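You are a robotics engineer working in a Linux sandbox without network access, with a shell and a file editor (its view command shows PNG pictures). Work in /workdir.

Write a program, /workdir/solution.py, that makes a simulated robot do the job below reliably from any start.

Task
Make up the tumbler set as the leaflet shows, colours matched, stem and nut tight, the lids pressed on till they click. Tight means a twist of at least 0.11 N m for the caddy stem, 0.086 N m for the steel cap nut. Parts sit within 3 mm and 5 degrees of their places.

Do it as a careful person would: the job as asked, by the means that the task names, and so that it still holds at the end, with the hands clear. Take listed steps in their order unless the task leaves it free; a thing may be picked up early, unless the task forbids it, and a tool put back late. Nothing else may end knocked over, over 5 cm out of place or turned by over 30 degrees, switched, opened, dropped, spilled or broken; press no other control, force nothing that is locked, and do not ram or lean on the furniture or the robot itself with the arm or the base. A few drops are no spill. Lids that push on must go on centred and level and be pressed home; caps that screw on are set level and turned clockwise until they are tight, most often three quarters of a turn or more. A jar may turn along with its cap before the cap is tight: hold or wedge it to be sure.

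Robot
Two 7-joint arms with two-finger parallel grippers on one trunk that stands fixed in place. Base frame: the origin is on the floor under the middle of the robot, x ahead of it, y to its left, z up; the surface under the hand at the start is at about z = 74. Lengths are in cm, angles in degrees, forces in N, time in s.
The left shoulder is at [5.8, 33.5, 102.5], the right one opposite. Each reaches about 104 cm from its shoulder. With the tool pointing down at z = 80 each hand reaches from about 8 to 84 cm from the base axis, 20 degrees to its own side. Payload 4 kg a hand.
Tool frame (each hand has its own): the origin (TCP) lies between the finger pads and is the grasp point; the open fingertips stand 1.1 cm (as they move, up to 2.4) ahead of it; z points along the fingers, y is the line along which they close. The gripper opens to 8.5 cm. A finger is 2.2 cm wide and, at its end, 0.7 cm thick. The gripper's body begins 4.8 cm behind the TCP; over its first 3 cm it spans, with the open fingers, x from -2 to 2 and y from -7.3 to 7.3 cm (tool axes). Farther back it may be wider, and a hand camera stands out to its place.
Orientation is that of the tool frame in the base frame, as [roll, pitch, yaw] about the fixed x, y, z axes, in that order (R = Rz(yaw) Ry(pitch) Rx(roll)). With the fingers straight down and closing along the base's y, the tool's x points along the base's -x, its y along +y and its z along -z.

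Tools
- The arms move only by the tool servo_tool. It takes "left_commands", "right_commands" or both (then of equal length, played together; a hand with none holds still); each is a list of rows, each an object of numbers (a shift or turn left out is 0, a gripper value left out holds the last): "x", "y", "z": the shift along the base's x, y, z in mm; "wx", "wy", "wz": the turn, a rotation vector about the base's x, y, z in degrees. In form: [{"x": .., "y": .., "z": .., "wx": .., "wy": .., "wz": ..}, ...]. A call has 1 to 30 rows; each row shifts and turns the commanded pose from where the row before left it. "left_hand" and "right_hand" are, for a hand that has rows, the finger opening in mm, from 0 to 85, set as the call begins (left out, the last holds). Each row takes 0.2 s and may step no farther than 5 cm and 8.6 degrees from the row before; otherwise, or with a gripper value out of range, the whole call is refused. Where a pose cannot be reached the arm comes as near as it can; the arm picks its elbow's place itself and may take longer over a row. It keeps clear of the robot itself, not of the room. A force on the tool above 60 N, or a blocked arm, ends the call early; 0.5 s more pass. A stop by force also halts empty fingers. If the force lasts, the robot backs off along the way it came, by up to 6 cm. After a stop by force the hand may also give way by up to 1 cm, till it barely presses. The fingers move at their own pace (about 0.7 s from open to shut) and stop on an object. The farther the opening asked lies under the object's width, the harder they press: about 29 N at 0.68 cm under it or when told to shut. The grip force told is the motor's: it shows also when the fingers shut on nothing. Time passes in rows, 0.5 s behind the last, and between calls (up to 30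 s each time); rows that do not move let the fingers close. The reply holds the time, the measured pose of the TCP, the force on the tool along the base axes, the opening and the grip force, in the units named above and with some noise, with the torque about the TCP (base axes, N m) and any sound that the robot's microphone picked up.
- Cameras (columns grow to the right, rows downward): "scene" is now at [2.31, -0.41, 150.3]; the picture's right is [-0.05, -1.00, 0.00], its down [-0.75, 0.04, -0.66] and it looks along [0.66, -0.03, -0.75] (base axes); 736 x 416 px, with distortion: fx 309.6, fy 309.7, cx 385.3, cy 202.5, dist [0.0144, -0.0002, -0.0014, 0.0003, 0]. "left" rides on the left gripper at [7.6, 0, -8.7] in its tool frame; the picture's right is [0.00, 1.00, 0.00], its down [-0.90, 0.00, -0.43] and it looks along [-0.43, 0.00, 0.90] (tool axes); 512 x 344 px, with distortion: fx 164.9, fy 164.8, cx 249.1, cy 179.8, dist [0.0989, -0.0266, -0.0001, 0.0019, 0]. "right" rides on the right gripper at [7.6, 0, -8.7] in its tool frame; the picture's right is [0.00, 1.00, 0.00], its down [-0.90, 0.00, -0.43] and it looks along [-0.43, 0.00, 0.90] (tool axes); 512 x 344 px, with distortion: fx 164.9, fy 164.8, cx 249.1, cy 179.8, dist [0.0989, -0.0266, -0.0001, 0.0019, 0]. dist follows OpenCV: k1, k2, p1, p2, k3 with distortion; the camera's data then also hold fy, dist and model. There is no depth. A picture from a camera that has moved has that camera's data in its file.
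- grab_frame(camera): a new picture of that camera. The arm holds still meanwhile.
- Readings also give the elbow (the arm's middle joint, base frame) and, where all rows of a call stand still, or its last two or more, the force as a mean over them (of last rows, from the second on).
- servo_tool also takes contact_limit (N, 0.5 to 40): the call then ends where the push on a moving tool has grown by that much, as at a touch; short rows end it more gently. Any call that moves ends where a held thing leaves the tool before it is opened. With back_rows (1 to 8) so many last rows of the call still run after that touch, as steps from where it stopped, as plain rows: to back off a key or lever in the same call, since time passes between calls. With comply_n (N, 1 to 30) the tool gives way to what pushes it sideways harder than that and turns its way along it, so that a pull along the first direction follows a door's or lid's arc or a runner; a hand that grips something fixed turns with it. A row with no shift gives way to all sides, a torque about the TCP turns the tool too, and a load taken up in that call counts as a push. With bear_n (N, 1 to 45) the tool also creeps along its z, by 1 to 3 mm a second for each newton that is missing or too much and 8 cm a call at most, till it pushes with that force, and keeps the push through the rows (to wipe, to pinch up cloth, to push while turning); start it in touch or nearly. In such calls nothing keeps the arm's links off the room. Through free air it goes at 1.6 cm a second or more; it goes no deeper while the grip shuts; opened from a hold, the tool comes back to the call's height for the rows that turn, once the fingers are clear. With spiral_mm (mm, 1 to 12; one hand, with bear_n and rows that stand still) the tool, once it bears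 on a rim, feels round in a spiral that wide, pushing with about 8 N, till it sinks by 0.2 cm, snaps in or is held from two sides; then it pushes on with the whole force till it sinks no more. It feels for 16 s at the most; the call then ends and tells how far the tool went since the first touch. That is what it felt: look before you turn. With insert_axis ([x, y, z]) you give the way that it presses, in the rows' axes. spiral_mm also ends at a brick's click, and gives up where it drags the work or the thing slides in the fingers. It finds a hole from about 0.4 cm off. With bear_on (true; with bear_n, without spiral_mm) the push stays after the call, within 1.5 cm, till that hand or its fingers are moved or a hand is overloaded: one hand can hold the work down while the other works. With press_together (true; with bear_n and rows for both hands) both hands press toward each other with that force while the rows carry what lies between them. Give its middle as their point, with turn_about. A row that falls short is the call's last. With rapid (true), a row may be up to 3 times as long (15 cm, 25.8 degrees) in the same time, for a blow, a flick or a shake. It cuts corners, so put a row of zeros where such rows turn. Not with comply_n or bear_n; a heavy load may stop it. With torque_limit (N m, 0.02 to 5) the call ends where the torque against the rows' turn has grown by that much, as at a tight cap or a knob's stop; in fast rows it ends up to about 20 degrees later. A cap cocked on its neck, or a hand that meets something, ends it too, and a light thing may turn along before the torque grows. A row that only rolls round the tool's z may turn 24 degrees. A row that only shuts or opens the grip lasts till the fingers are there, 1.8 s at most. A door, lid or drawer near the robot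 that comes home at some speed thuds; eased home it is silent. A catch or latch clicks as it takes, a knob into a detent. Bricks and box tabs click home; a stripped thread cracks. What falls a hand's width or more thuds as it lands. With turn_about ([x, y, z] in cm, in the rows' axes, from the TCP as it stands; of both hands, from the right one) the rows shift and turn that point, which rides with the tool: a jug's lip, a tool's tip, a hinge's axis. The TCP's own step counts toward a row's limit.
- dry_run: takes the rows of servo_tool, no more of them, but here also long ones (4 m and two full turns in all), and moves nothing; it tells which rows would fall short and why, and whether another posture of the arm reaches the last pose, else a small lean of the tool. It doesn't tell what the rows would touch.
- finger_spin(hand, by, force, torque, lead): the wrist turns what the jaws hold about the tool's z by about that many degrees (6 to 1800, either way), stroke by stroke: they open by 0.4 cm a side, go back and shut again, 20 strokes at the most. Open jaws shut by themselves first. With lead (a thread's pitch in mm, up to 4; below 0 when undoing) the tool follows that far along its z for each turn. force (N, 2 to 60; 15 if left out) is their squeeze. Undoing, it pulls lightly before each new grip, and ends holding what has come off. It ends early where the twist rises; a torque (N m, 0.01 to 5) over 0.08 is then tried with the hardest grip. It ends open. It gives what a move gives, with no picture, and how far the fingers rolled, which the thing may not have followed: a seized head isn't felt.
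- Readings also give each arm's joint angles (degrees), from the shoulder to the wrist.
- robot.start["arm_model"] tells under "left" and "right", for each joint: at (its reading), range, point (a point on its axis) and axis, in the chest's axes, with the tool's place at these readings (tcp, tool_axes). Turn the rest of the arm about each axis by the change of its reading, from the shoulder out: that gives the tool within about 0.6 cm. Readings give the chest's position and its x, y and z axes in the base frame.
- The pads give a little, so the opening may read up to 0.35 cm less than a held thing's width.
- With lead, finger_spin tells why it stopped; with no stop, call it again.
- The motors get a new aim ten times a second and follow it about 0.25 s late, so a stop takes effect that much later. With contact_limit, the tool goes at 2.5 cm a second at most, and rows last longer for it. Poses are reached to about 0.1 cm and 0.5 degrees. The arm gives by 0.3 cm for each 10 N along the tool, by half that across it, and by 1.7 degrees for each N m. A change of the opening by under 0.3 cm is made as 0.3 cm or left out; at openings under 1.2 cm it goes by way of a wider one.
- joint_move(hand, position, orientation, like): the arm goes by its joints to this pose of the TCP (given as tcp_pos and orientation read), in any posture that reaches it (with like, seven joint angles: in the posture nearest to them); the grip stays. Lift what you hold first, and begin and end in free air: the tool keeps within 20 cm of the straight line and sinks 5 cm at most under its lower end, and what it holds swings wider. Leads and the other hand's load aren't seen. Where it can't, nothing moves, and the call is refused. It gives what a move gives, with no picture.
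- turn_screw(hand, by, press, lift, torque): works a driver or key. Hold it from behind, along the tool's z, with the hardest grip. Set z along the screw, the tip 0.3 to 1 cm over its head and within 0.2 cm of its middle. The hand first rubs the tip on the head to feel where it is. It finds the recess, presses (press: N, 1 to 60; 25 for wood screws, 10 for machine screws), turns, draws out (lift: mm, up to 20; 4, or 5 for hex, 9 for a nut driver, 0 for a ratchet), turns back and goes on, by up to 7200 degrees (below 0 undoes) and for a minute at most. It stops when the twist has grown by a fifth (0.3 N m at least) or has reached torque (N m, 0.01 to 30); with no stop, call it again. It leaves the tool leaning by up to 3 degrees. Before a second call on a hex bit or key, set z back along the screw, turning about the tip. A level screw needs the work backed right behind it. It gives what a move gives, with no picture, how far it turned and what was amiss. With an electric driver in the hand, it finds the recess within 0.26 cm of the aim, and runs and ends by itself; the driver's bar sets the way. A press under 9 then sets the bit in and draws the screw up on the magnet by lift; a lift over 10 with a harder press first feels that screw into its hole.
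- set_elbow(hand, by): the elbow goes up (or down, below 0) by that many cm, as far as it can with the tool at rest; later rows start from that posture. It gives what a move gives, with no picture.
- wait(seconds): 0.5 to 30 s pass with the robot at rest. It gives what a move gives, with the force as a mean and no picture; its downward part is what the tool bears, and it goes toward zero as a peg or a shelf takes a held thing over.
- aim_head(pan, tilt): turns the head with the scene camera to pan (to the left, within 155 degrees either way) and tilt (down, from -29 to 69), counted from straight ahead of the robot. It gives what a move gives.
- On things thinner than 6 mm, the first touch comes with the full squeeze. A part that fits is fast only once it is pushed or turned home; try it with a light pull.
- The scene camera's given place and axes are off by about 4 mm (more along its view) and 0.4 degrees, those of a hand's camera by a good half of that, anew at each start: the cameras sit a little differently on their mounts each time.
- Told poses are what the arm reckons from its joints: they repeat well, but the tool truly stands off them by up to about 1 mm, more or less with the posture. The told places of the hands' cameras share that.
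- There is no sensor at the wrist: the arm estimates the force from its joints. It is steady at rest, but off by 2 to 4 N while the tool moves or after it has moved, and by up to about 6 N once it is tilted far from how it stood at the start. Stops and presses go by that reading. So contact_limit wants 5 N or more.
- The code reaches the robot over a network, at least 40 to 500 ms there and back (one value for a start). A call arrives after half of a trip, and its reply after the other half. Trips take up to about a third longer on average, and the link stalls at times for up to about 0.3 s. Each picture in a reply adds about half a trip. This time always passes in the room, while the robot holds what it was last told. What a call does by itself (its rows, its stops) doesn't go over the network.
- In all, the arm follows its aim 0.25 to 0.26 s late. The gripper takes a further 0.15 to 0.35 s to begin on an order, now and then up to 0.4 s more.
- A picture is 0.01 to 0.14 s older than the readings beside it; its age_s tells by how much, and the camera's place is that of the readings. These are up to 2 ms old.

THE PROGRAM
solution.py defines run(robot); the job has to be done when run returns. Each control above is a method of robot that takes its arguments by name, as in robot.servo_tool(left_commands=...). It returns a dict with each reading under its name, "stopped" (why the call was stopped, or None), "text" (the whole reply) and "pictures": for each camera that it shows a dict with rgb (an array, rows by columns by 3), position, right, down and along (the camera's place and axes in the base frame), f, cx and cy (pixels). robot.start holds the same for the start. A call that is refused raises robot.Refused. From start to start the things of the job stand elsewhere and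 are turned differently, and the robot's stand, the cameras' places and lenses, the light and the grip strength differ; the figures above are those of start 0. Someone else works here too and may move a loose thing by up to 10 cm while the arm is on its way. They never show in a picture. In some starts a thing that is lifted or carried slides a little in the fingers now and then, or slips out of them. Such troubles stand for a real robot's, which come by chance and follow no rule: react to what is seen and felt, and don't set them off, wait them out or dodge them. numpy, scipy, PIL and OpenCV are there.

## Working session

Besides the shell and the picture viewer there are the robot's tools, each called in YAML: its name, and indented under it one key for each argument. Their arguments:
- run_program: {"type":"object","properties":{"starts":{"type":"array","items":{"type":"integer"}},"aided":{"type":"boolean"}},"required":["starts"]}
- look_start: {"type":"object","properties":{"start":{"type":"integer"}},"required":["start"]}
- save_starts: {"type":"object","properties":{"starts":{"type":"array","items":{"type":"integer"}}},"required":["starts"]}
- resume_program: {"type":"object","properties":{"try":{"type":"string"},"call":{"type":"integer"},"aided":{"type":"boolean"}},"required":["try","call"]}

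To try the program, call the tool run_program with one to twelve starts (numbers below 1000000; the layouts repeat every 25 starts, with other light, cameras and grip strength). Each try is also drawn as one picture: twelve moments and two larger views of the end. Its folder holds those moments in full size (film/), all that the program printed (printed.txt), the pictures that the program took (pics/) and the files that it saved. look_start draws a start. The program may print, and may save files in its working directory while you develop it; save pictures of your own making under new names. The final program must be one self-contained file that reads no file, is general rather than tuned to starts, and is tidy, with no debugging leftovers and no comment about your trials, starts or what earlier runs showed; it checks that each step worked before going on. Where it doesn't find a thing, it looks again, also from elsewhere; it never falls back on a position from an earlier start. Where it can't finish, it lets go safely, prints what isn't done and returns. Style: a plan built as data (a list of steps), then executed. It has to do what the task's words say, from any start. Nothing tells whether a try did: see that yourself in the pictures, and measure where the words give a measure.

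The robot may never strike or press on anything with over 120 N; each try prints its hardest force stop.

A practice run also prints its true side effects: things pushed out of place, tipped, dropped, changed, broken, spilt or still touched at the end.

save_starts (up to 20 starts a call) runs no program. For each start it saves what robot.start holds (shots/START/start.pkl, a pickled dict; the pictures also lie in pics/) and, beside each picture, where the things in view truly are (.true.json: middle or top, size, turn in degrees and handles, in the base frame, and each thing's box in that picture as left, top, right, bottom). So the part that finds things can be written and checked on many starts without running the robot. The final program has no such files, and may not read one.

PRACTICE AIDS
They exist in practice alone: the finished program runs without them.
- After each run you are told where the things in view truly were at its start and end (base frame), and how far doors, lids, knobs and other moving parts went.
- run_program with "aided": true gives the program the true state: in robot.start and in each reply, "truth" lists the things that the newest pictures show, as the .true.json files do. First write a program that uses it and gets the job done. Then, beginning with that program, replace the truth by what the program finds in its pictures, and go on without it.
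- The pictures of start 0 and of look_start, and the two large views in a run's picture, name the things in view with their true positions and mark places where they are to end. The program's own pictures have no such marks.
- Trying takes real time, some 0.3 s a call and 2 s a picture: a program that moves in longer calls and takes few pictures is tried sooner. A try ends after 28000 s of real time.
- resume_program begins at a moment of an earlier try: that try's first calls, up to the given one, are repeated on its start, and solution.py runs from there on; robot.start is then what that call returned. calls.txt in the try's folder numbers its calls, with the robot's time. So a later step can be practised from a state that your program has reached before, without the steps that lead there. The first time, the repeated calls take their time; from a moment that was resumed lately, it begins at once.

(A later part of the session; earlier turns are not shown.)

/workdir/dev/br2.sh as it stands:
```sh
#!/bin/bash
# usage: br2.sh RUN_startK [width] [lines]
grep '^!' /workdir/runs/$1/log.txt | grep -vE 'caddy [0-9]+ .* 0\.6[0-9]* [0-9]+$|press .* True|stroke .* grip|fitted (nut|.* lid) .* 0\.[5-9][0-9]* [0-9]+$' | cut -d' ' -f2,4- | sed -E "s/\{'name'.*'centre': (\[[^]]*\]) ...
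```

run_program:
  starts: [0,1,2,3,4,5,6,7]
  aided: true

```text
start 0: the program ran to its end; ended at 3129 s after 1648 calls; force stops 0; side effects: tb cup orange on the floor; tb lid orange on the floor; tb straw3 on the floor; picture: runs/044_start0/film.png
truly, at the start (base frame, cm): tumbler caddy middle [67.6, 5.0, 75.6], turned -90.0 degrees; teal silicone boot middle [63.1, 39.1, 75.9], turned -176.0 degrees; teal tumbler middle [68.4, 30.5, 79.3], turned -90.0 degrees; steel straw middle [75.7, -10.1, 81.7], turned -91.0 degrees; orange silicone boot middle [54.1, 40.9, 75.9], turned -92.0 degrees; orange tumbler middle [83.3, 30.9, 78.7], turned 76.0 degrees; steel straw middle [75.5, -15.3, 81.7], turned -91.0 degrees; green silicone boot middle [60.9, 27.5, 75.9], turned -90.0 degrees; green tumbler middle [69.7, 41.8, 79.3], turned 96.0 degrees; steel straw middle [75.4, -20.5, 81.7], turned -91.0 degrees; purple silicone boot middle [53.4, 27.5, 75.9], turned -90.0 degrees; purple tumbler middle [75.7, 34.3, 79.3], turned 117.0 degrees; steel straw middle [75.3, -25.7, 81.7], turned -91.0 degrees; round caddy grip middle [60.5, -21.1, 75.5], turned 66.0 degrees; teal tumbler lid middle [54.0, -30.5, 75.4], turned 95.0 degrees; orange tumbler lid middle [66.1, -10.3, 75.4], turned 28.0 degrees
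truly, at the end (base frame, cm): tumbler caddy middle [57.9, 5.1, 75.6], turned -91.0 degrees; teal silicone boot middle [53.6, 9.6, 76.5], turned 152.0 degrees; teal tumbler middle [53.6, 9.7, 80.3], turned -121.0 degrees; steel straw middle [62.5, 9.4, 83.2], turned -47.0 degrees; orange silicone boot middle [54.0, 1.5, 77.4], turned -100.0 degrees; orange tumbler middle [37.4, 42.0, 2.1], turned 69.0 degrees; steel straw middle [62.3, 0.7, 83.2], turned 99.0 degrees; green silicone boot middle [62.3, 0.6, 76.5], turned -69.0 degrees; green tumbler middle [62.3, 0.7, 80.3], turned 81.0 degrees; steel straw middle [38.0, -14.3, 0.5], turned -21.0 degrees; purple silicone boot middle [62.4, 9.4, 76.5], turned -120.0 degrees; purple tumbler middle [62.5, 9.4, 80.3], turned -82.0 degrees; steel straw middle [53.5, 9.7, 83.2], turned 122.0 degrees; round caddy grip middle [57.9, 5.1, 92.0], turned 77.0 degrees; teal tumbler lid middle [53.6, 9.7, 85.3], turned -176.0 degrees; orange tumbler lid middle [32.8, 43.7, 2.1], turned -111.0 degrees
242 set the cap nut on: the nut slipped out (on purpose)
685 put the far left lid in: the purple lid slipped out (on purpose)
877 put the far left straw in: the straw slipped out (on purpose)
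969 put the far left straw in: the caddy is not where it was
1045 put the far right straw in: the straw slipped out (on purpose)
1073 put the far right straw in: neither hand can take the straw
1107 put the far right straw in: the jaws missed the straw
1273 put the near right straw in: the straw slipped out (on purpose)
1398 put the near right straw in: the straw does not go in
1457 put the near right straw in: the straw is not in its seat
1575 put the near right straw in: the straw is not to be found
1575 GAVE UP put the near right straw in
1592 put the near left straw in: the straw slipped out (on purpose)
1631 put the near left straw in: the caddy is not where it was
1648 END

start 1: the program ran to its end; ended at 3372 s after 1649 calls; force stops 0; side effects: none; picture: runs/044_start1/film.png
truly, at the start (base frame, cm): tumbler caddy middle [66.6, -0.9, 75.6], turned -91.0 degrees; teal silicone boot middle [52.3, 40.3, 75.9], turned -84.0 degrees; teal tumbler middle [68.4, 25.5, 79.3], turned -90.0 degrees; steel straw middle [75.9, -15.4, 81.7], turned -91.0 degrees; orange silicone boot middle [55.6, 29.7, 75.9], turned 47.0 degrees; orange tumbler middle [76.1, 25.5, 79.3], turned -90.0 degrees; steel straw middle [75.8, -20.6, 81.7], turned -91.0 degrees; green silicone boot middle [60.9, 22.5, 75.9], turned -90.0 degrees; green tumbler middle [74.3, 34.8, 79.3], turned -170.0 degrees; steel straw middle [75.7, -25.8, 81.7], turned -91.0 degrees; purple silicone boot middle [54.5, 17.7, 75.9], turned 5.0 degrees; purple tumbler middle [60.1, 40.4, 79.3], turned 49.0 degrees; steel straw middle [75.5, -31.0, 81.7], turned -91.0 degrees; round caddy grip middle [53.6, -31.6, 75.5], turned 102.0 degrees; teal tumbler lid middle [62.6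, -46.1, 74.8], turned 1.0 degrees; orange tumbler lid middle [70.7, -14.8, 75.4], turned -101.0 degrees
truly, at the end (base frame, cm): tumbler caddy middle [57.9, -0.8, 75.6], turned -91.0 degrees; teal silicone boot middle [53.7, 3.7, 76.5], turned -129.0 degrees; teal tumbler middle [53.7, 3.8, 80.3], turned -125.0 degrees; steel straw middle [62.6, 3.6, 83.2], turned 9.0 degrees; orange silicone boot middle [53.4, -5.1, 76.5], turned 56.0 degrees; orange tumbler middle [53.4, -5.1, 80.3], turned -102.0 degrees; steel straw middle [62.3, -5.3, 83.2], turned 171.0 degrees; green silicone boot middle [62.3, -5.3, 76.5], turned -71.0 degrees; green tumbler middle [62.3, -5.3, 80.3], turned 166.0 degrees; steel straw middle [53.4, -5.1, 83.2], turned 48.0 degrees; purple silicone boot middle [62.5, 3.5, 76.5], turned 2.0 degrees; purple tumbler middle [62.6, 3.5, 80.3], turned 20.0 degrees; steel straw middle [53.7, 3.8, 83.2], turned 8.0 degrees; round caddy grip middle [57.9, -0.8, 92.0], turned 108.0 degrees; teal tumbler lid middle [53.7, 3.8, 85.3], turned 52.0 degrees; orange tumbler lid middle [53.4, -5.1, 85.3], turned -78.0 degrees
251 set the cap nut on: the nut slipped out of the fingers
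293 set the cap nut on: the nut slipped out (on purpose)
652 put the near left boot in: the teal boot slipped out of the fingers
849 put the far right lid in: the green lid slipped out (on purpose)
972 put the far left straw in: the straw slipped out (on purpose)
1100 put the far right straw in: the straw slipped out (on purpose)
1139 put the far right straw in: the jaws missed the straw
1296 put the near right straw in: the straw slipped out (on purpose)
1414 put the near right straw in: the straw slipped out of the fingers
1477 put the near right straw in: the straw slipped out of the fingers
1596 put the near left straw in: the straw slipped out (on purpose)
1649 END

start 2: the program ran to its end; ended at 3974 s after 1814 calls; force stops 0; side effects: tb straw3 on the floor; picture: runs/044_start2/film.png
truly, at the start (base frame, cm): tumbler caddy middle [67.6, -5.0, 75.6], turned -90.0 degrees; teal silicone boot middle [60.9, 28.5, 75.9], turned -90.0 degrees; teal tumbler middle [68.4, 20.5, 79.3], turned -90.0 degrees; steel straw middle [73.5, -21.4, 81.7], turned -92.0 degrees; orange silicone boot middle [53.4, 28.5, 75.9], turned -90.0 degrees; orange tumbler middle [76.1, 20.5, 79.3], turned -90.0 degrees; steel straw middle [73.3, -26.6, 81.7], turned -92.0 degrees; green silicone boot middle [60.9, 17.5, 75.9], turned -90.0 degrees; green tumbler middle [52.8, 20.1, 79.3], turned 9.0 degrees; steel straw middle [73.1, -31.7, 81.7], turned -92.0 degrees; purple silicone boot middle [52.8, 12.6, 75.9], turned 91.0 degrees; purple tumbler middle [76.0, 34.6, 79.3], turned -159.0 degrees; steel straw middle [72.9, -36.9, 81.7], turned -92.0 degrees; round caddy grip middle [61.1, -36.0, 75.5], turned -128.0 degrees; teal tumbler lid middle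 [53.6, -34.1, 75.4], turned -13.0 degrees; orange tumbler lid middle [66.2, -21.6, 75.4], turned -107.0 degrees
truly, at the end (base frame, cm): tumbler caddy middle [57.9, -5.0, 75.6], turned -90.0 degrees; teal silicone boot middle [53.5, -0.6, 76.5], turned -107.0 degrees; teal tumbler middle [53.5, -0.7, 80.3], turned -117.0 degrees; steel straw middle [81.9, -5.0, 74.5], turned 5.0 degrees; orange silicone boot middle [53.6, -9.4, 76.5], turned 117.0 degrees; orange tumbler middle [53.5, -9.4, 80.3], turned -105.0 degrees; steel straw middle [67.6, -5.0, 76.2], turned 59.0 degrees; green silicone boot middle [62.4, -9.4, 76.5], turned -57.0 degrees; green tumbler middle [62.5, -9.4, 80.3], turned -3.0 degrees; steel straw middle [42.1, -10.1, 0.5], turned -89.0 degrees; purple silicone boot middle [62.4, -0.6, 76.5], turned -176.0 degrees; purple tumbler middle [62.4, -0.5, 80.3], turned 166.0 degrees; steel straw middle [53.5, -0.7, 83.2], turned -81.0 degrees; round caddy grip middle [58.0, -5.0, 92.0], turned -77.0 degrees; teal tumbler lid middle [53.5, -0.7, 85.3], turned -67.0 degrees; orange tumbler lid middle [53.5, -9.4, 85.3], turned -90.0 degrees
280 set the cap nut on: the nut slipped out (on purpose)
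879 put the near left lid in: the teal lid slipped out (on purpose)
951 put the near left lid in: the caddy is not where it was
992 put the far left straw in: the straw slipped out (on purpose)
1144 put the far left straw in: neither hand can take the straw
1225 put the far left straw in: neither hand can take the straw
1281 put the far left straw in: neither hand can take the straw
1281 GAVE UP put the far left straw in
1296 put the far right straw in: the straw slipped out (on purpose)
1337 put the far right straw in: the jaws missed the straw
1407 put the far right straw in: the straw is not to be found
1471 put the far right straw in: neither hand can take the straw
1471 GAVE UP put the far right straw in
1487 put the near right straw in: the straw slipped out (on purpose)
1602 put the near right straw in: the straw is not to be found
1679 put the near right straw in: neither hand can take the straw
1701 put the near right straw in: neither hand can take the straw
1701 GAVE UP put the near right straw in
1715 put the near left straw in: the straw slipped out (on purpose)
1814 END

start 3: the program ran to its end; ended at 960 s after 493 calls; force stops 0; side effects: none; picture: runs/044_start3/film.png
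truly, at the start (base frame, cm): tumbler caddy middle [67.1, -0.7, 75.6], turned -87.0 degrees; teal silicone boot middle [69.9, 32.3, 75.9], turned -175.0 degrees; teal tumbler middle [68.4, 25.5, 79.3], turned -90.0 degrees; steel straw middle [76.0, -17.1, 81.7], turned -94.0 degrees; orange silicone boot middle [53.4, 33.5, 75.9], turned -90.0 degrees; orange tumbler middle [76.1, 25.5, 79.3], turned -90.0 degrees; steel straw middle [75.6, -22.2, 81.7], turned -94.0 degrees; green silicone boot middle [60.9, 22.5, 75.9], turned -90.0 degrees; green tumbler middle [58.6, 40.8, 79.3], turned 34.0 degrees; steel straw middle [75.3, -27.4, 81.7], turned -94.0 degrees; purple silicone boot middle [54.4, 26.0, 75.9], turned -98.0 degrees; purple tumbler middle [76.9, 35.3, 79.3], turned -47.0 degrees; steel straw middle [74.9, -32.6, 81.7], turned -94.0 degrees; round caddy grip middle [70.6, -20.5, 75.5], turned 131.0 degrees; teal tumbler lid middle [69.2, -31.0, 75.4], turned -155.0 degrees; orange tumbler lid middle [61.7, -15.0, 75.4], turned -22.0 degrees
truly, at the end (base frame, cm): tumbler caddy middle [58.1, -0.6, 75.6], turned -88.0 degrees; teal silicone boot middle [69.9, 32.3, 75.9], turned -175.0 degrees; teal tumbler middle [68.4, 25.5, 79.3], turned -90.0 degrees; steel straw middle [76.0, -17.1, 81.7], turned -94.0 degrees; orange silicone boot middle [53.4, 33.5, 75.9], turned -90.0 degrees; orange tumbler middle [76.1, 25.5, 79.3], turned -90.0 degrees; steel straw middle [75.6, -22.2, 81.7], turned -94.0 degrees; green silicone boot middle [60.9, 22.5, 75.9], turned -90.0 degrees; green tumbler middle [58.6, 40.8, 79.3], turned 34.0 degrees; steel straw middle [75.3, -27.4, 81.7], turned -94.0 degrees; purple silicone boot middle [54.4, 26.0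, 75.9], turned -98.0 degrees; purple tumbler middle [76.9, 35.3, 79.3], turned -47.0 degrees; steel straw middle [74.9, -32.6, 81.7], turned -94.0 degrees; round caddy grip middle [58.1, -0.5, 92.0], turned 138.0 degrees; teal tumbler lid middle [69.2, -31.0, 75.4], turned -155.0 degrees; orange tumbler lid middle [61.7, -15.0, 75.4], turned -22.0 degrees
64 set the stem on its stud: the stem slipped out of the fingers
310 set the cap nut on: the nut slipped out (on purpose)
371 set the cap nut on: the nut is not to be found
432 set the cap nut on: the nut is not to be found
493 set the cap nut on: the nut is not to be found
493 GAVE UP set the cap nut on

start 4: the program ran to its end; ended at 599 s after 341 calls; force stops 0; side effects: none; picture: runs/044_start4/film.png
truly, at the start (base frame, cm): tumbler caddy middle [67.6, 0.0, 75.6], turned -90.0 degrees; teal silicone boot middle [66.7, 38.4, 75.9], turned 71.0 degrees; teal tumbler middle [68.4, 25.5, 79.3], turned -90.0 degrees; steel straw middle [74.1, -17.6, 81.7], turned -94.0 degrees; orange silicone boot middle [53.4, 33.5, 75.9], turned -90.0 degrees; orange tumbler middle [76.1, 25.5, 79.3], turned -90.0 degrees; steel straw middle [73.7, -22.8, 81.7], turned -94.0 degrees; green silicone boot middle [60.9, 22.5, 75.9], turned -90.0 degrees; green tumbler middle [55.1, 40.6, 79.3], turned 6.0 degrees; steel straw middle [73.4, -28.0, 81.7], turned -94.0 degrees; purple silicone boot middle [53.5, 24.8, 75.9], turned 165.0 degrees; purple tumbler middle [74.9, 34.6, 79.3], turned 20.0 degrees; steel straw middle [73.0, -33.1, 81.7], turned -94.0 degrees; round caddy grip middle [57.5, -38.8, 75.5], turned 134.0 degrees; teal tumbler lid middle [65.7, -30.0, 75.4], turned 153.0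 degrees; orange tumbler lid middle [61.0, -18.1, 75.4], turned -94.0 degrees
truly, at the end (base frame, cm): tumbler caddy middle [58.1, 0.0, 75.6], turned -90.0 degrees; teal silicone boot middle [66.7, 38.4, 75.9], turned 71.0 degrees; teal tumbler middle [68.4, 25.5, 79.3], turned -90.0 degrees; steel straw middle [74.1, -17.6, 81.7], turned -94.0 degrees; orange silicone boot middle [53.4, 33.5, 75.9], turned -90.0 degrees; orange tumbler middle [76.1, 25.5, 79.3], turned -90.0 degrees; steel straw middle [73.7, -22.8, 81.7], turned -94.0 degrees; green silicone boot middle [60.9, 22.5, 75.9], turned -90.0 degrees; green tumbler middle [55.1, 40.6, 79.3], turned 6.0 degrees; steel straw middle [73.4, -28.0, 81.7], turned -94.0 degrees; purple silicone boot middle [53.5, 24.8, 75.9], turned 165.0 degrees; purple tumbler middle [74.9, 34.6, 79.3], turned 20.0 degrees; steel straw middle [73.0, -33.1, 81.7], turned -94.0 degrees; round caddy grip middle [58.1, 0.1, 92.0], turned 158.0 degrees; teal tumbler lid middle [65.7, -30.0, 75.4], turned 153.0 degrees; orange tumbler lid middle [61.1, -18.1, 75.4], turned -96.0 degrees
256 set the cap nut on: the nut slipped out (on purpose)
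282 set the cap nut on: the jaws missed the nut
310 set the cap nut on: the jaws missed the nut
341 set the cap nut on: neither hand can take the nut
341 GAVE UP set the cap nut on

start 5: the program ran to its end; ended at 3167 s after 1528 calls; force stops 0; side effects: none; picture: runs/044_start5/film.png
truly, at the start (base frame, cm): tumbler caddy middle [66.3, -1.7, 75.6], turned -95.0 degrees; teal silicone boot middle [60.9, 33.5, 75.9], turned -90.0 degrees; teal tumbler middle [68.4, 25.5, 79.3], turned -90.0 degrees; steel straw middle [75.1, -18.0, 81.7], turned -90.0 degrees; orange silicone boot middle [54.9, 40.3, 75.9], turned -77.0 degrees; orange tumbler middle [76.1, 25.5, 79.3], turned -90.0 degrees; steel straw middle [75.1, -23.2, 81.7], turned -90.0 degrees; green silicone boot middle [60.9, 22.5, 75.9], turned -90.0 degrees; green tumbler middle [69.0, 38.5, 79.3], turned -167.0 degrees; steel straw middle [75.1, -28.4, 81.7], turned -90.0 degrees; purple silicone boot middle [52.7, 17.8, 75.9], turned 105.0 degrees; purple tumbler middle [76.1, 36.5, 79.3], turned -90.0 degrees; steel straw middle [75.1, -33.6, 81.7], turned -90.0 degrees; round caddy grip middle [66.1, -46.2, 74.9], turned 120.0 degrees; teal tumbler lid middle [69.1, -20.8, 75.4], turned -58.0 degrees; orange tumbler lid middle [62.1, -19.5, 75.4], turned -90.0 degrees
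truly, at the end (base frame, cm): tumbler caddy middle [58.0, -1.7, 75.6], turned -95.0 degrees; teal silicone boot middle [54.0, 3.1, 76.5], turned -125.0 degrees; teal tumbler middle [54.1, 3.2, 80.3], turned -125.0 degrees; steel straw middle [62.8, 2.4, 83.2], turned 88.0 degrees; orange silicone boot middle [53.3, -5.7, 76.5], turned -106.0 degrees; orange tumbler middle [53.3, -5.6, 80.3], turned -102.0 degrees; steel straw middle [63.4, -13.6, 74.5], turned 88.0 degrees; green silicone boot middle [62.0, -6.4, 76.5], turned -76.0 degrees; green tumbler middle [62.0, -6.4, 80.3], turned 153.0 degrees; steel straw middle [57.5, -6.0, 76.6], turned 24.0 degrees; purple silicone boot middle [62.8, 2.3, 76.5], turned 116.0 degrees; purple tumbler middle [62.8, 2.4, 80.3], turned -149.0 degrees; steel straw middle [58.3, 6.6, 76.6], turned 171.0 degrees; round caddy grip middle [58.0, -1.8, 92.0], turned 165.0 degrees; teal tumbler lid middle [54.1, 3.2, 85.3], turned 114.0 degrees; orange tumbler lid middle [53.3, -5.6, 85.3], turned -28.0 degrees
252 set the cap nut on: the nut slipped out (on purpose)
797 put the near left lid in: the teal lid slipped out (on purpose)
857 put the far left straw in: the straw slipped out (on purpose)
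939 put the far left straw in: neither hand can take the straw
994 put the far left straw in: neither hand can take the straw
1139 put the far right straw in: the straw slipped out (on purpose)
1203 put the far right straw in: the jaws missed the straw
1246 put the far right straw in: the jaws missed the straw
1290 put the far right straw in: the jaws missed the straw
1290 GAVE UP put the far right straw in
1305 put the near right straw in: the straw slipped out (on purpose)
1329 put the near right straw in: neither hand can take the straw
1382 put the near right straw in: neither hand can take the straw
1410 put the near right straw in: neither hand can take the straw
1410 GAVE UP put the near right straw in
1426 put the near left straw in: the straw slipped out (on purpose)
1473 put the near left straw in: neither hand can take the straw
1500 put the near left straw in: neither hand can take the straw
1527 put the near left straw in: neither hand can take the straw
1527 GAVE UP put the near left straw in
1528 END

start 6: the program ran to its end; ended at 3734 s after 1922 calls; force stops 0; side effects: none; picture: runs/044_start6/film.png
truly, at the start (base frame, cm): tumbler caddy middle [66.1, -2.2, 75.6], turned -96.0 degrees; teal silicone boot middle [54.8, 39.7, 75.9], turned 55.0 degrees; teal tumbler middle [68.4, 25.5, 79.3], turned -90.0 degrees; steel straw middle [75.0, -19.5, 81.7], turned -89.0 degrees; orange silicone boot middle [53.4, 33.5, 75.9], turned -90.0 degrees; orange tumbler middle [74.8, 25.7, 79.3], turned -7.0 degrees; steel straw middle [75.1, -24.7, 81.7], turned -89.0 degrees; green silicone boot middle [60.9, 22.5, 75.9], turned -90.0 degrees; green tumbler middle [68.4, 36.5, 79.3], turned -90.0 degrees; steel straw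 middle [75.2, -29.9, 81.7], turned -89.0 degrees; purple silicone boot middle [53.4, 22.5, 75.9], turned -90.0 degrees; purple tumbler middle [76.1, 36.5, 79.3], turned -90.0 degrees; steel straw middle [75.3, -35.1, 81.7], turned -89.0 degrees; round caddy grip middle [62.8, -39.2, 75.5], turned -89.0 degrees; teal tumbler lid middle [69.3, -26.1, 75.4], turned -71.0 degrees; orange tumbler lid middle [68.5, -18.5, 75.4], turned 88.0 degrees
truly, at the end (base frame, cm): tumbler caddy middle [57.8, -3.6, 75.6], turned -103.0 degrees; teal silicone boot middle [54.5, 1.7, 76.5], turned -51.0 degrees; teal tumbler middle [54.5, 1.7, 80.3], turned -126.0 degrees; steel straw middle [55.7, 22.4, 75.1], turned 161.0 degrees; orange silicone boot middle [52.7, -6.9, 76.5], turned 105.0 degrees; orange tumbler middle [52.7, -6.9, 80.3], turned -16.0 degrees; steel straw middle [61.0, -8.9, 83.2], turned -68.0 degrees; green silicone boot middle [61.1, -8.9, 76.5], turned -89.0 degrees; green tumbler middle [61.1, -8.9, 80.3], turned -141.0 degrees; steel straw middle [56.5, -13.2, 74.5], turned 76.0 degrees; purple silicone boot middle [63.1, -0.3, 76.5], turned -73.0 degrees; purple tumbler middle [63.2, -0.3, 80.3], turned 130.0 degrees; steel straw middle [69.7, -7.2, 75.8], turned -137.0 degrees; round caddy grip middle [57.9, -3.7, 92.0], turned -66.0 degrees; teal tumbler lid middle [54.5, 1.7, 85.3], turned -68.0 degrees; orange tumbler lid middle [52.7, -6.9, 85.3], turned -19.0 degrees
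47 find the kit and draw the caddy near: the caddy's rings are not where they were seen
308 set the cap nut on: the nut slipped out (on purpose)
674 put the near left boot in: the teal boot slipped out of the fingers
902 put the near right lid in: the orange lid slipped out (on purpose)
1101 put the far left straw in: the straw slipped out (on purpose)
1187 put the far left straw in: the straw is not to be found
1330 put the far left straw in: the straw does not go in
1426 put the far left straw in: the straw is not to be found
1426 GAVE UP put the far left straw in
1445 put the far right straw in: the straw slipped out (on purpose)
1471 put the far right straw in: neither hand can take the straw
1580 put the far right straw in: the straw is not to be found
1713 put the far right straw in: the straw is not to be found
1713 GAVE UP put the far right straw in
1726 put the near right straw in: the straw slipped out of the fingers
1753 put the near right straw in: neither hand can take the straw
1784 put the near right straw in: neither hand can take the straw
1814 put the near right straw in: neither hand can take the straw
1814 GAVE UP put the near right straw in
1828 put the near left straw in: the straw slipped out (on purpose)
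1857 put the near left straw in: neither hand can take the straw
1888 put the near left straw in: neither hand can take the straw
1919 put the near left straw in: neither hand can take the straw
1919 GAVE UP put the near left straw in
1922 END

start 7: the program ran to its end; ended at 3341 s after 1693 calls; force stops 0; side effects: none; picture: runs/044_start7/film.png
truly, at the start (base frame, cm): tumbler caddy middle [65.2, -11.9, 75.6], turned -92.0 degrees; teal silicone boot middle [60.6, 27.2, 75.9], turned -98.0 degrees; teal tumbler middle [68.4, 15.5, 79.3], turned -90.0 degrees; steel straw middle [76.4, -26.8, 81.7], turned -91.0 degrees; orange silicone boot middle [53.1, 27.1, 75.9], turned 90.0 degrees; orange tumbler middle [76.1, 15.5, 79.3], turned -90.0 degrees; steel straw middle [76.3, -32.0, 81.7], turned -91.0 degrees; green silicone boot middle [60.9, 12.5, 75.9], turned -90.0 degrees; green tumbler middle [58.6, 19.7, 79.3], turned -88.0 degrees; steel straw middle [76.2, -37.2, 81.7], turned -91.0 degrees; purple silicone boot middle [53.4, 12.5, 75.9], turned -90.0 degrees; purple tumbler middle [76.0, 25.1, 79.3], turned 134.0 degrees; steel straw middle [76.1, -42.4, 81.7], turned -91.0 degrees; round caddy grip middle [67.1, -55.7, 74.9], turned 163.0 degrees; teal tumbler lid middle [66.2, -39.8, 75.4], turned -48.0 degrees; orange tumbler lid middle [65.5, -28.2, 75.4], turned 40.0 degrees
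truly, at the end (base frame, cm): tumbler caddy middle [58.0, -11.7, 75.6], turned -92.0 degrees; teal silicone boot middle [53.8, -7.1, 76.5], turned 58.0 degrees; teal tumbler middle [53.8, -7.1, 80.3], turned -119.0 degrees; steel straw middle [62.8, -7.5, 83.2], turned -66.0 degrees; orange silicone boot middle [53.5, -15.8, 76.4], turned 107.0 degrees; orange tumbler middle [53.5, -15.9, 80.3], turned -111.0 degrees; steel straw middle [62.4, -16.3, 83.2], turned 98.0 degrees; green silicone boot middle [62.4, -16.3, 76.5], turned -83.0 degrees; green tumbler middle [62.4, -16.3, 80.3], turned -87.0 degrees; steel straw middle [57.4, -17.3, 76.6], turned -155.0 degrees; purple silicone boot middle [62.7, -7.4, 76.5], turned -162.0 degrees; purple tumbler middle [62.7, -7.4, 80.3], turned 104.0 degrees; steel straw middle [64.2, -42.3, 75.9], turned 32.0 degrees; round caddy grip middle [58.0, -11.6, 92.0], turned -144.0 degrees; teal tumbler lid middle [53.8, -7.1, 85.3], turned -9.0 degrees; orange tumbler lid middle [53.5, -15.9, 85.2], turned 156.0 degrees
238 set the cap nut on: the nut slipped out (on purpose)
698 put the far left lid in: the purple lid slipped out (on purpose)
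851 put the far left straw in: the straw slipped out (on purpose)
931 put the far right straw in: the straw slipped out (on purpose)
1044 put the near right straw in: the straw slipped out (on purpose)
1151 put the near right straw in: the straw is not to be found
1254 put the near right straw in: the straw is not to be found
1368 put the near right straw in: the straw slipped out of the fingers
1368 GAVE UP put the near right straw in
1443 put the near left straw in: the straw is not to be found
1538 put the near left straw in: the straw is not to be found
1621 put the near left straw in: the straw is not to be found
1692 put the near left straw in: the straw slipped out (on purpose)
1692 GAVE UP put the near left straw in
1693 END
```

```bash
cd /workdir; cp -r src dev/src_044; for s in 3 4; do echo == $s; bash dev/br2.sh 044_start$s 140 400 | awk '/DROP nut/{f=1} f' | head -16; done
```

```text
== 3
309 DROP nut [53.37 -24.79 84.23] 2/16
310 PRINT set the cap nut on: the nut slipped out (on purpose)
326 study nut [54.4 -27.2 75.25] [52.21 -25.29 75.69] [0.46 0.1 -0.88] 0.61 66 3
346 study nut [56.4 -19.6 75.25] [56.56 -17.49 75.53] [-0.8 -0.59 -0. ] 0.55 53 3
359 study nut [45.6 -34. 75.25] [44.53 -32.96 74.93] [0.49 0.87 -0. ] 0.36 149 3
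371 study nut [45.2 -30. 75.25] [44.31 -29.81 74.93] [0.44 0.9 -0. ] 0.38 148 3
371 PRINT set the cap nut on: the nut is not to be found
387 study nut [54.4 -27.2 75.25] [52.19 -25.13 75.73] [0.4 0.01 -0.92] 0.43 81 3
399 study nut [56.4 -19.6 75.25] [56.54 -17.41 75.53] [-0.8 -0.6 -0. ] 0.53 51 3
420 study nut [45.6 -34.4 75.25] [44.58 -33.35 74.93] [0.48 0.87 0. ] 0.34 149 3
432 study nut [45.2 -30.4 75.25] [44.41 -30.27 74.93] [0.45 0.89 0. ] 0.36 150 3
432 PRINT set the cap nut on: the nut is not to be found
448 study nut [54.4 -27.2 75.25] [52.11 -25.22 75.66] [0.48 0.03 -0.88] 0.52 63 3
460 study nut [56.4 -19.6 75.25] [56.6 -17.47 75.53] [-0.82 -0.57 0. ] 0.54 59 3
481 study nut [45.6 -33.2 75.25] [44.4 -32.14 74.93] [0.47 0.88 0. ] 0.32 148 3
493 study nut [45.2 -29.2 75.25] [45.55 -29.84 74.93] [1. -0.02 -0. ] 0.38 150 3
== 4
255 DROP nut [61.88 -16.52 89.06] 7/17
256 PRINT set the cap nut on: the nut slipped out (on purpose)
271 study nut [68.8 -16.8 75.25] [69.2 -16.71 75.54] [0. 0. 1.] 0.55 119 3
282 grip nut right [69.2 -16.71 77.4 129.73 0. -0. ] 2.32 28.7
282 PRINT set the cap nut on: the jaws missed the nut
301 study nut [68.8 -16.8 75.25] [69.16 -16.81 75.54] [0. -0. 1.] 0.55 119 3
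310 grip nut right [69.23 -16.86 77.41 125.32 0.01 -0.01] 2.29 28.5
310 PRINT set the cap nut on: the jaws missed the nut
329 study nut [68.8 -16.8 75.25] [68.92 -16.88 75.53] [-0.97 -0.24 0. ] 0.54 148 3
341 study nut [75.6 -15.6 75.25] [75.57 -15.52 75.53] [-0.06 -1. 0. ] 0.55 165 3
341 PRINT set the cap nut on: neither hand can take the nut
341 PRINT GAVE UP set the cap nut on
```

```bash
cd /workdir; bash dev/br2.sh 044_start0 150 900 | awk '/DROP straw/{f=1} f' | grep -vE 'truth \[[-0-9., ]*83\.[0-9]\]|truth \[7[0-9.]*, [-0-9.]*, 81.7' | head -70
```

```text
876 DROP straw [64.46 7.84 93.69] 22/40
877  far left straw in: the straw slipped out (on purpose)
894 study straw [65.2 -13.2 75.25] [65.95 -8.12 75.12] [-0.09 -1. 0.02] 0.66 365 3
906 study straw [65.95 -8.12 75.25] [66.16 -8.17 75.12] [-0.13 -0.99 0.02] 0.59 379 3
906 truth [66.2, -8.2, 75.4] 92
915 grip straw right [65.54 -13.36 77.18 83.32 0.96 0.01] 1.12 29.2
921 put down straw [58. -12.9 74.6] -89 [53.44 -15.54 77.3 30. 0.97 0. ]
940 study straw [53.2 -15.6 75.25] [57.79 -12.85 75.12] [-0.86 -0.5 0.02] 0.75 378 3
950 study straw [57.79 -12.85 75.25] [57.84 -12.85 75.27] [-0.86 -0.5 0.01] 0.72 382 3
950 truth [57.9, -12.9, 75.1] 89
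961 grip straw left [52.27 -16.16 77.5 30.23 -29.47 -0. ] 1.12 28.5
962 load straw 0.92 98 [0.41 0.02 0.07] 88.03
969  far left straw in: the caddy is not where it was
991 lower straw 10.03
997 lower straw 9.98
1002 lower straw 9.96
1008 lower straw 9.98
1012 lower straw 9.98
1018 lower straw 9.96
1044 . servo r {'right_hand': 20.0} [68.36, -4.88, 98.77] F [-1.5, 0.0, 0.7] w 1.99 0.0 heard: thud
1044 DROP straw [68.41 -4.64 92.23] 4/11
1045  far right straw in: the straw slipped out (on purpose)
1062 study straw [62.4 5.2 75.25] [77.09 8.63 83.41] [-0.44 0.41 0.8 ] 0.54 287 3
1073 study straw [77.09 8.63 75.25] [80.71 0.09 74.52] [0.34 0.94 0.02] 0.69 392 3
1073 truth [80.5, 0.2, 74.5] 89
1073  far right straw in: neither hand can take the straw
1091 study straw [80.8 3.2 75.25] [80.34 0.26 74.52] [0.36 0.93 0.02] 0.83 381 3
1098 study straw [80.34 0.26 75.25] [80.1 0.19 75.35] [0.41 0.91 -0.07] 0.55 245 2
1098 truth [80.5, 0.2, 74.5] 89
1107 grip straw left [79.36 0.42 77.43 -112.63 -4.18 19.96] 0.0 22.9
1107  far right straw in: the jaws missed the straw
1127 study straw [80.8 3.6 75.25] [80.34 0.26 74.52] [0.36 0.93 0.02] 0.85 381 3
1134 study straw [80.34 0.26 75.25] [80.33 0.29 74.52] [0.38 0.92 0.02] 0.61 243 2
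1134 truth [80.5, 0.2, 74.5] 89
1146 grip straw right [79.04 -3.21 76.81 69.1 -20.88 -0.02] 0.81 28.9
1151 far 0.91 88 [-0.88 0.04 0.64] 88.39
1151 put down straw [58. -12.69 74.6 ] 89 [62.43 -13.5 78.33 170. -22.07 0. ]
1169 study straw [53.2 -11.6 75.25] [58.52 -12.7 75.12] [-0.98 0.21 0.02] 0.59 395 3
1180 study straw [58.52 -12.7 75.25] [58.53 -12.82 74.99] [-0.98 0.18 0.02] 0.67 386 3
1180 truth [58.7, -12.6, 75.1] 89
1192 grip straw right [58.7 -12.75 77.21 170.29 -0.67 -0.01] 0.81 28.4
1200 put down straw [56. -14.69 74.6 ] 89 [56.01 -14.45 77.2 -90. -0.71 0. ]
1220 study straw [56.4 -20. 75.25] [56.28 -14.53 75.01] [0.01 -1. 0.03] 0.74 396 3
1229 study straw [56.28 -14.53 75.25] [56.23 -14.54 75.12] [0.01 -1. 0.02] 0.71 381 3
1229 truth [56.4, -14.6, 75.1] 89
1240 grip straw right [56.4 -22.08 77.19 90.78 -49.06 0.01] 1.15 28.6
1272 DROP straw [72.37 -17.2 87.18] 0/15
1273  near right straw in: the straw slipped out (on purpose)
1289 study straw [61.2 -12. 75.25] [65.53 -14.96 75.12] [-0.8 0.6 0.02] 0.64 395 3
1300 study straw [65.53 -14.96 75.25] [65.46 -14.9 74.57] [-0.82 0.56 0.1 ] 0.57 392 3
1300 truth [65.5, -15.1, 75.1] 89
1312 study straw [80.8 -30.8 75.25] [65.34 -15.04 75.12] [-0.78 0.63 0.02] 0.85 200 3
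1323 study straw [65.34 -15.04 75.25] [65.32 -15.24 75.12] [-0.79 0.62 0.02] 0.58 385 3
1323 truth [65.5, -15.1, 75.1] 89
1335 grip straw left [60.2 -11.34 77.45 -37.41 -28.72 0.01] 1.12 28.7
1336 far 0.88 90 [4.54 -0.19 0.91] 73.21
1340 far 0.9 93 [-2.95 -0.04 0.09] 8.35
1344 lower straw -0.38
1345 . servo l [51.31, 0.19, 101.49] F [-1.7, 1.3, -3.6] w 1.12 28.9 heard: thud
1346 fitted orange lid [0.04 0.03 0.02] 0.0 0.28 93
1351 lower straw -0.38
1353 fitted orange lid [-0.15 0.11 -0.02] 0.1 0.33 93
1358 lower straw -0.46
1360 fitted orange lid [-0.06 -0.06 -0. ] 0.0 0.3 93
1363 lower straw -0.42
1365 fitted orange lid [-0.16 0.12 -0.03] 0.1 0.34 93
1370 lower straw -0.44
1372 fitted orange lid [-0.13 0.11 -0.01] 0.1 0.25 93
1377 lower straw -0.31
1379 fitted orange lid [0.08 -0.02 -0. ] 0.0 0.33 93
```

```bash
cd /workdir; cat > dev/st.sh <<'E'
#!/bin/bash
# straw part of a log, compact
bash /workdir/dev/br2.sh $1 150 2000 | awk '/DROP straw|straw slipped/{f=1} f' | grep -vE 'truth \[[-0-9., ]*83\.[0-9]\]|truth \[7[0-9.]*, [-0-9.]*, 81.7|on purpose|servo|fitted' | sed -E 's/study straw \[[^]]*\]/S/; s/ straw//g; s/([0-9]\.[0-9])[0-9]\b(.*\])/\1\2/g; s/ (far|near) (left|right) in://' | awk '/ lower /{l=l" "$3; next} l{print "   lower" l; l=""} /^[0-9]+ S /{s=$0; next} /truth/{if(s){print s; s=""}; t=$0; sub(/^[0-9]+ truth/,"",t); if(!(t in seen)){seen[t]=1; print "     T" t}; next} {if(s){print s; s=""}; print}' | cut -c1-110
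E
for s in 2 5; do echo == $s; bash dev/st.sh 044_start$s; done
```

```text
== 2
991 DROP [70.8 -15.06 88.62] 1/12
1006 S [53.5 7.3 79.04] [0.58 -0.36 0.73] 0.44 377 3
     T [81.9, -5.0, 74.5] 89
1028 S [60.7 -17.53 74.72] [-1. 0.05 -0.01] 0.53 381 3
1061 S [82.0 -4.8 73.76] [-0.06 0.99 0.15] 0.55 369 3
1089 S [82. -5.0 74.52] [-0.06 1. 0.02] 0.52 368 3
1122 S [59.8 -17.66 74.52] [1. -0.04 0.02] 0.41 391 3
1144 S [81.6 -4.92 74.52] [-0.01 1. 0.02] 0.63 370 3
1144  neither hand can take the
1168 S [81.8 -4.9 73.98] [-0.04 0.99 0.11] 0.57 367 3
1190 S [65.3 -17.9 74.52] [1. -0.05 0.02] 0.48 363 3
1225 S [59.2 -17.49 74.75] [-1. 0.04 0. ] 0.68 376 3
1225  neither hand can take the
1242 S [56.2 2.07 85.06] [0.6 -0.55 0.58] 0.41 274 3
1251 S [83.4 -4.72 74.52] [-0.3 0.95 0.02] 0.42 270 2
1281 S [55.8 -17.33 74.7 ] [1. -0.04 -0. ] 0.59 353 3
1281  neither hand can take the
1281 PRINT GAVE UP put the far left in
1295 DROP [62.3 -9.29 94.7 ] 9/11
1324 S [56.3 9.63 75.07] [-1. -0.01 -0.04] 0.59 381 3
     T [67.5, -5.0, 76.2] 75
1337 grip right [59.0 9.59 77.41 -180.27 2.59 -0.03] 0.0 27.6
1337  the jaws missed the
1350 S [83.4 -4.69 75.39] [-0.29 0.95 -0.1 ] 0.42 270 2
1363 S [61.9 -5.59 90.99] [-0.38 0.81 -0.44] 0.4 290 3
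1390 S [82.1 -4.7 74.52] [0.05 -1. 0.02] 0.51 353 3
1407 S [50.9 -10.57 74.79] [0.22 -0.98 0.03] 0.35 199 3
1407  the is not to be found
1420 S [83.4 -4.6 75.36] [-0.29 0.95 -0.1 ] 0.45 270 2
1446 S [56.8 9.84 75.12] [1. -0.09 0.02] 0.35 380 3
1471 S [81.6 -4.99 74.52] [-0. 1. 0.02] 0.6 368 3
1471  neither hand can take the
1471 PRINT GAVE UP put the far right in
1486 DROP [53.5 -9.37 94.74] 12/14
1498 S [55.3 -2.41 80.68] [0.66 0.68 -0.31] 0.41 279 3
     T [42.1, -10.1, 0.5] 89
1522 S [82.0 -4.95 74.52] [-0.06 1. 0.02] 0.51 367 3
1545 S [82.0 -4.98 74.52] [-0.06 1. 0.02] 0.52 366 3
1572 S [81.8 -4.87 73.93] [-0.03 0.99 0.11] 0.65 367 3
1602 S [63.8 -17.7 74.52] [1. 0. 0.02] 0.48 364 3
1602  the is not to be found
1618 S [54.4 -2.26 77.08] [0.6 0.72 0.35] 0.4 87 3
1630 S [83.3 -4.7 75.39] [-0.28 0.95 -0.11] 0.42 270 2
1652 S [81.5 -4.98 75.54] [0.02 0.99 -0.13] 0.54 371 3
1679 S [81.6 -4.99 74.52] [0. 1. 0.02] 0.63 370 3
1679  neither hand can take the
1701 S [81.8 -4.98 74.37] [-0.03 1. 0.04] 0.68 366 3
1701  neither hand can take the
1701 PRINT GAVE UP put the near right in
1714 DROP [56.9 -18.34 95.87] 8/19
1742 S [65.5 -21.5 75.12] [0.94 -0.35 0.02] 0.69 379 3
     T [65.6, -21.7, 75.1] 89
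1752 grip right [67.9 -22.52 77.11 159.94 0.84 0.01] 0.8 37.5
1753 load 0.8 64 [0.32 -0.03 -0.03] 88.15
1758 put down [56. 17.0 74.6 ] -89 [54.76 14.75 77.26 60. 0.13 0. ]
1786 S [56.2 16.91 75.12] [-0.48 -0.88 0.02] 0.56 395 3
     T [56.4, 16.8, 75.1] 89
1799 grip right [53.0 11.15 77.46 60.94 -28.74 -0.01] 1.16 37.9
1814 PRINT END
== 5
856 DROP [71.0 -10.14 89.54] 2/12
883 S [65.5 -1.35 83.3 ] [0. 0. 1.] 0.3 175 3
     T [68.3, -5.4, 75.8] 79
905 S [81.1 8.61 80.41] [-0.16 -0.39 0.91] 0.51 364 3
939 S [82.4 -5.83 74.52] [0.03 -1. 0.02] 0.57 358 3
939  neither hand can take the
973 S [82.4 -3.71 74.52] [-0. -1. 0.02] 0.51 342 3
994 S [82.5 -9.05 74.73] [-0. 1. -0.03] 0.6 317 3
994  neither hand can take the
1019 S [72.4 -14.95 74.52] [1. -0.1 0.02] 0.52 357 3
1043 S [68.0 -5.37 75.62] [-0.44 0.86 0.24] 0.66 306 3
1055 grip right [69.6 -8.29 77.09 116.54 -14.21 0.13] 0.76 32.0
1060 put down [56. -21.7 74.6 ] 89 [58.2 -23.52 77.29 140. -1.49 0. ]
1087 S [55.8 -21.77 75.21] [-0.76 0.65 0.01] 0.66 379 3
     T [55.9, -21.7, 75.1] 89
1099 grip left [50.9 -17.45 77.51 -40.91 -28.96 -0. ] 1.13 31.8
   lower 9.93
1138 DROP [66.7 -9.85 93.38] 5/11
1167 S [63.2 -14.77 75.43] [-0.99 0.13 -0.11] 0.54 380 3
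     T [63.3, -13.5, 74.5] 89
1191 S [63.2 -14.81 75.45] [-0.99 0.13 -0.1 ] 0.56 380 3
1203 grip right [65.7 -15.52 77.92 173.54 6.1 -9.94] 0.0 24.3
1203  the jaws missed the
1231 S [63. -14.0 74.9 ] [-1. -0.05 0.05] 0.61 367 3
1246 grip left [55.6 -14.54 77.24 3.73 -47.01 0.04] 0.0 23.3
1246  the jaws missed the
1280 S [63.1 -14.65 75.03] [-1. 0.04 0.03] 0.58 377 3
     T [63.4, -14.1, 74.5] 89
1290 grip right [65.9 -14.75 77.19 178.6 -1.44 -0.02] 0.0 25.8
1290  the jaws missed the
1290 PRINT GAVE UP put the far right in
1304 DROP [58.8 -9.1 93.97] 9/15
1329 S [63.4 -13.58 74.52] [-1. 0.03 0.02] 0.56 374 3
     T [63.4, -13.6, 74.5] 89
     T [57.5, -6.0, 76.6] 89
1329  neither hand can take the
1356 S [63.4 -13.5 74.52] [-1. 0.03 0.02] 0.55 375 3
1382 S [63.4 -14.27 74.52] [-1. 0.04 0.02] 0.6 368 3
1382  neither hand can take the
1410 S [63.3 -14.3 74.52] [-1. 0.03 0.02] 0.58 379 3
1410  neither hand can take the
1410 PRINT GAVE UP put the near right in
1425 DROP [54.0 -0.04 96.71] 17/21
1450 S [63.4 -13.56 74.52] [-1. 0.03 0.02] 0.55 374 3
     T [58.3, 6.6, 76.6] 107
1473 S [63.4 -13.56 74.52] [-1. 0.03 0.02] 0.57 375 3
1473  neither hand can take the
1500 S [63.4 -14.29 74.52] [-1. 0.03 0.02] 0.58 377 3
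1500  neither hand can take the
1527 S [63.4 -13.56 74.52] [-1. 0.03 0.02] 0.6 375 3
1527  neither hand can take the
1527 PRINT GAVE UP put the near left in
1528 PRINT END
```

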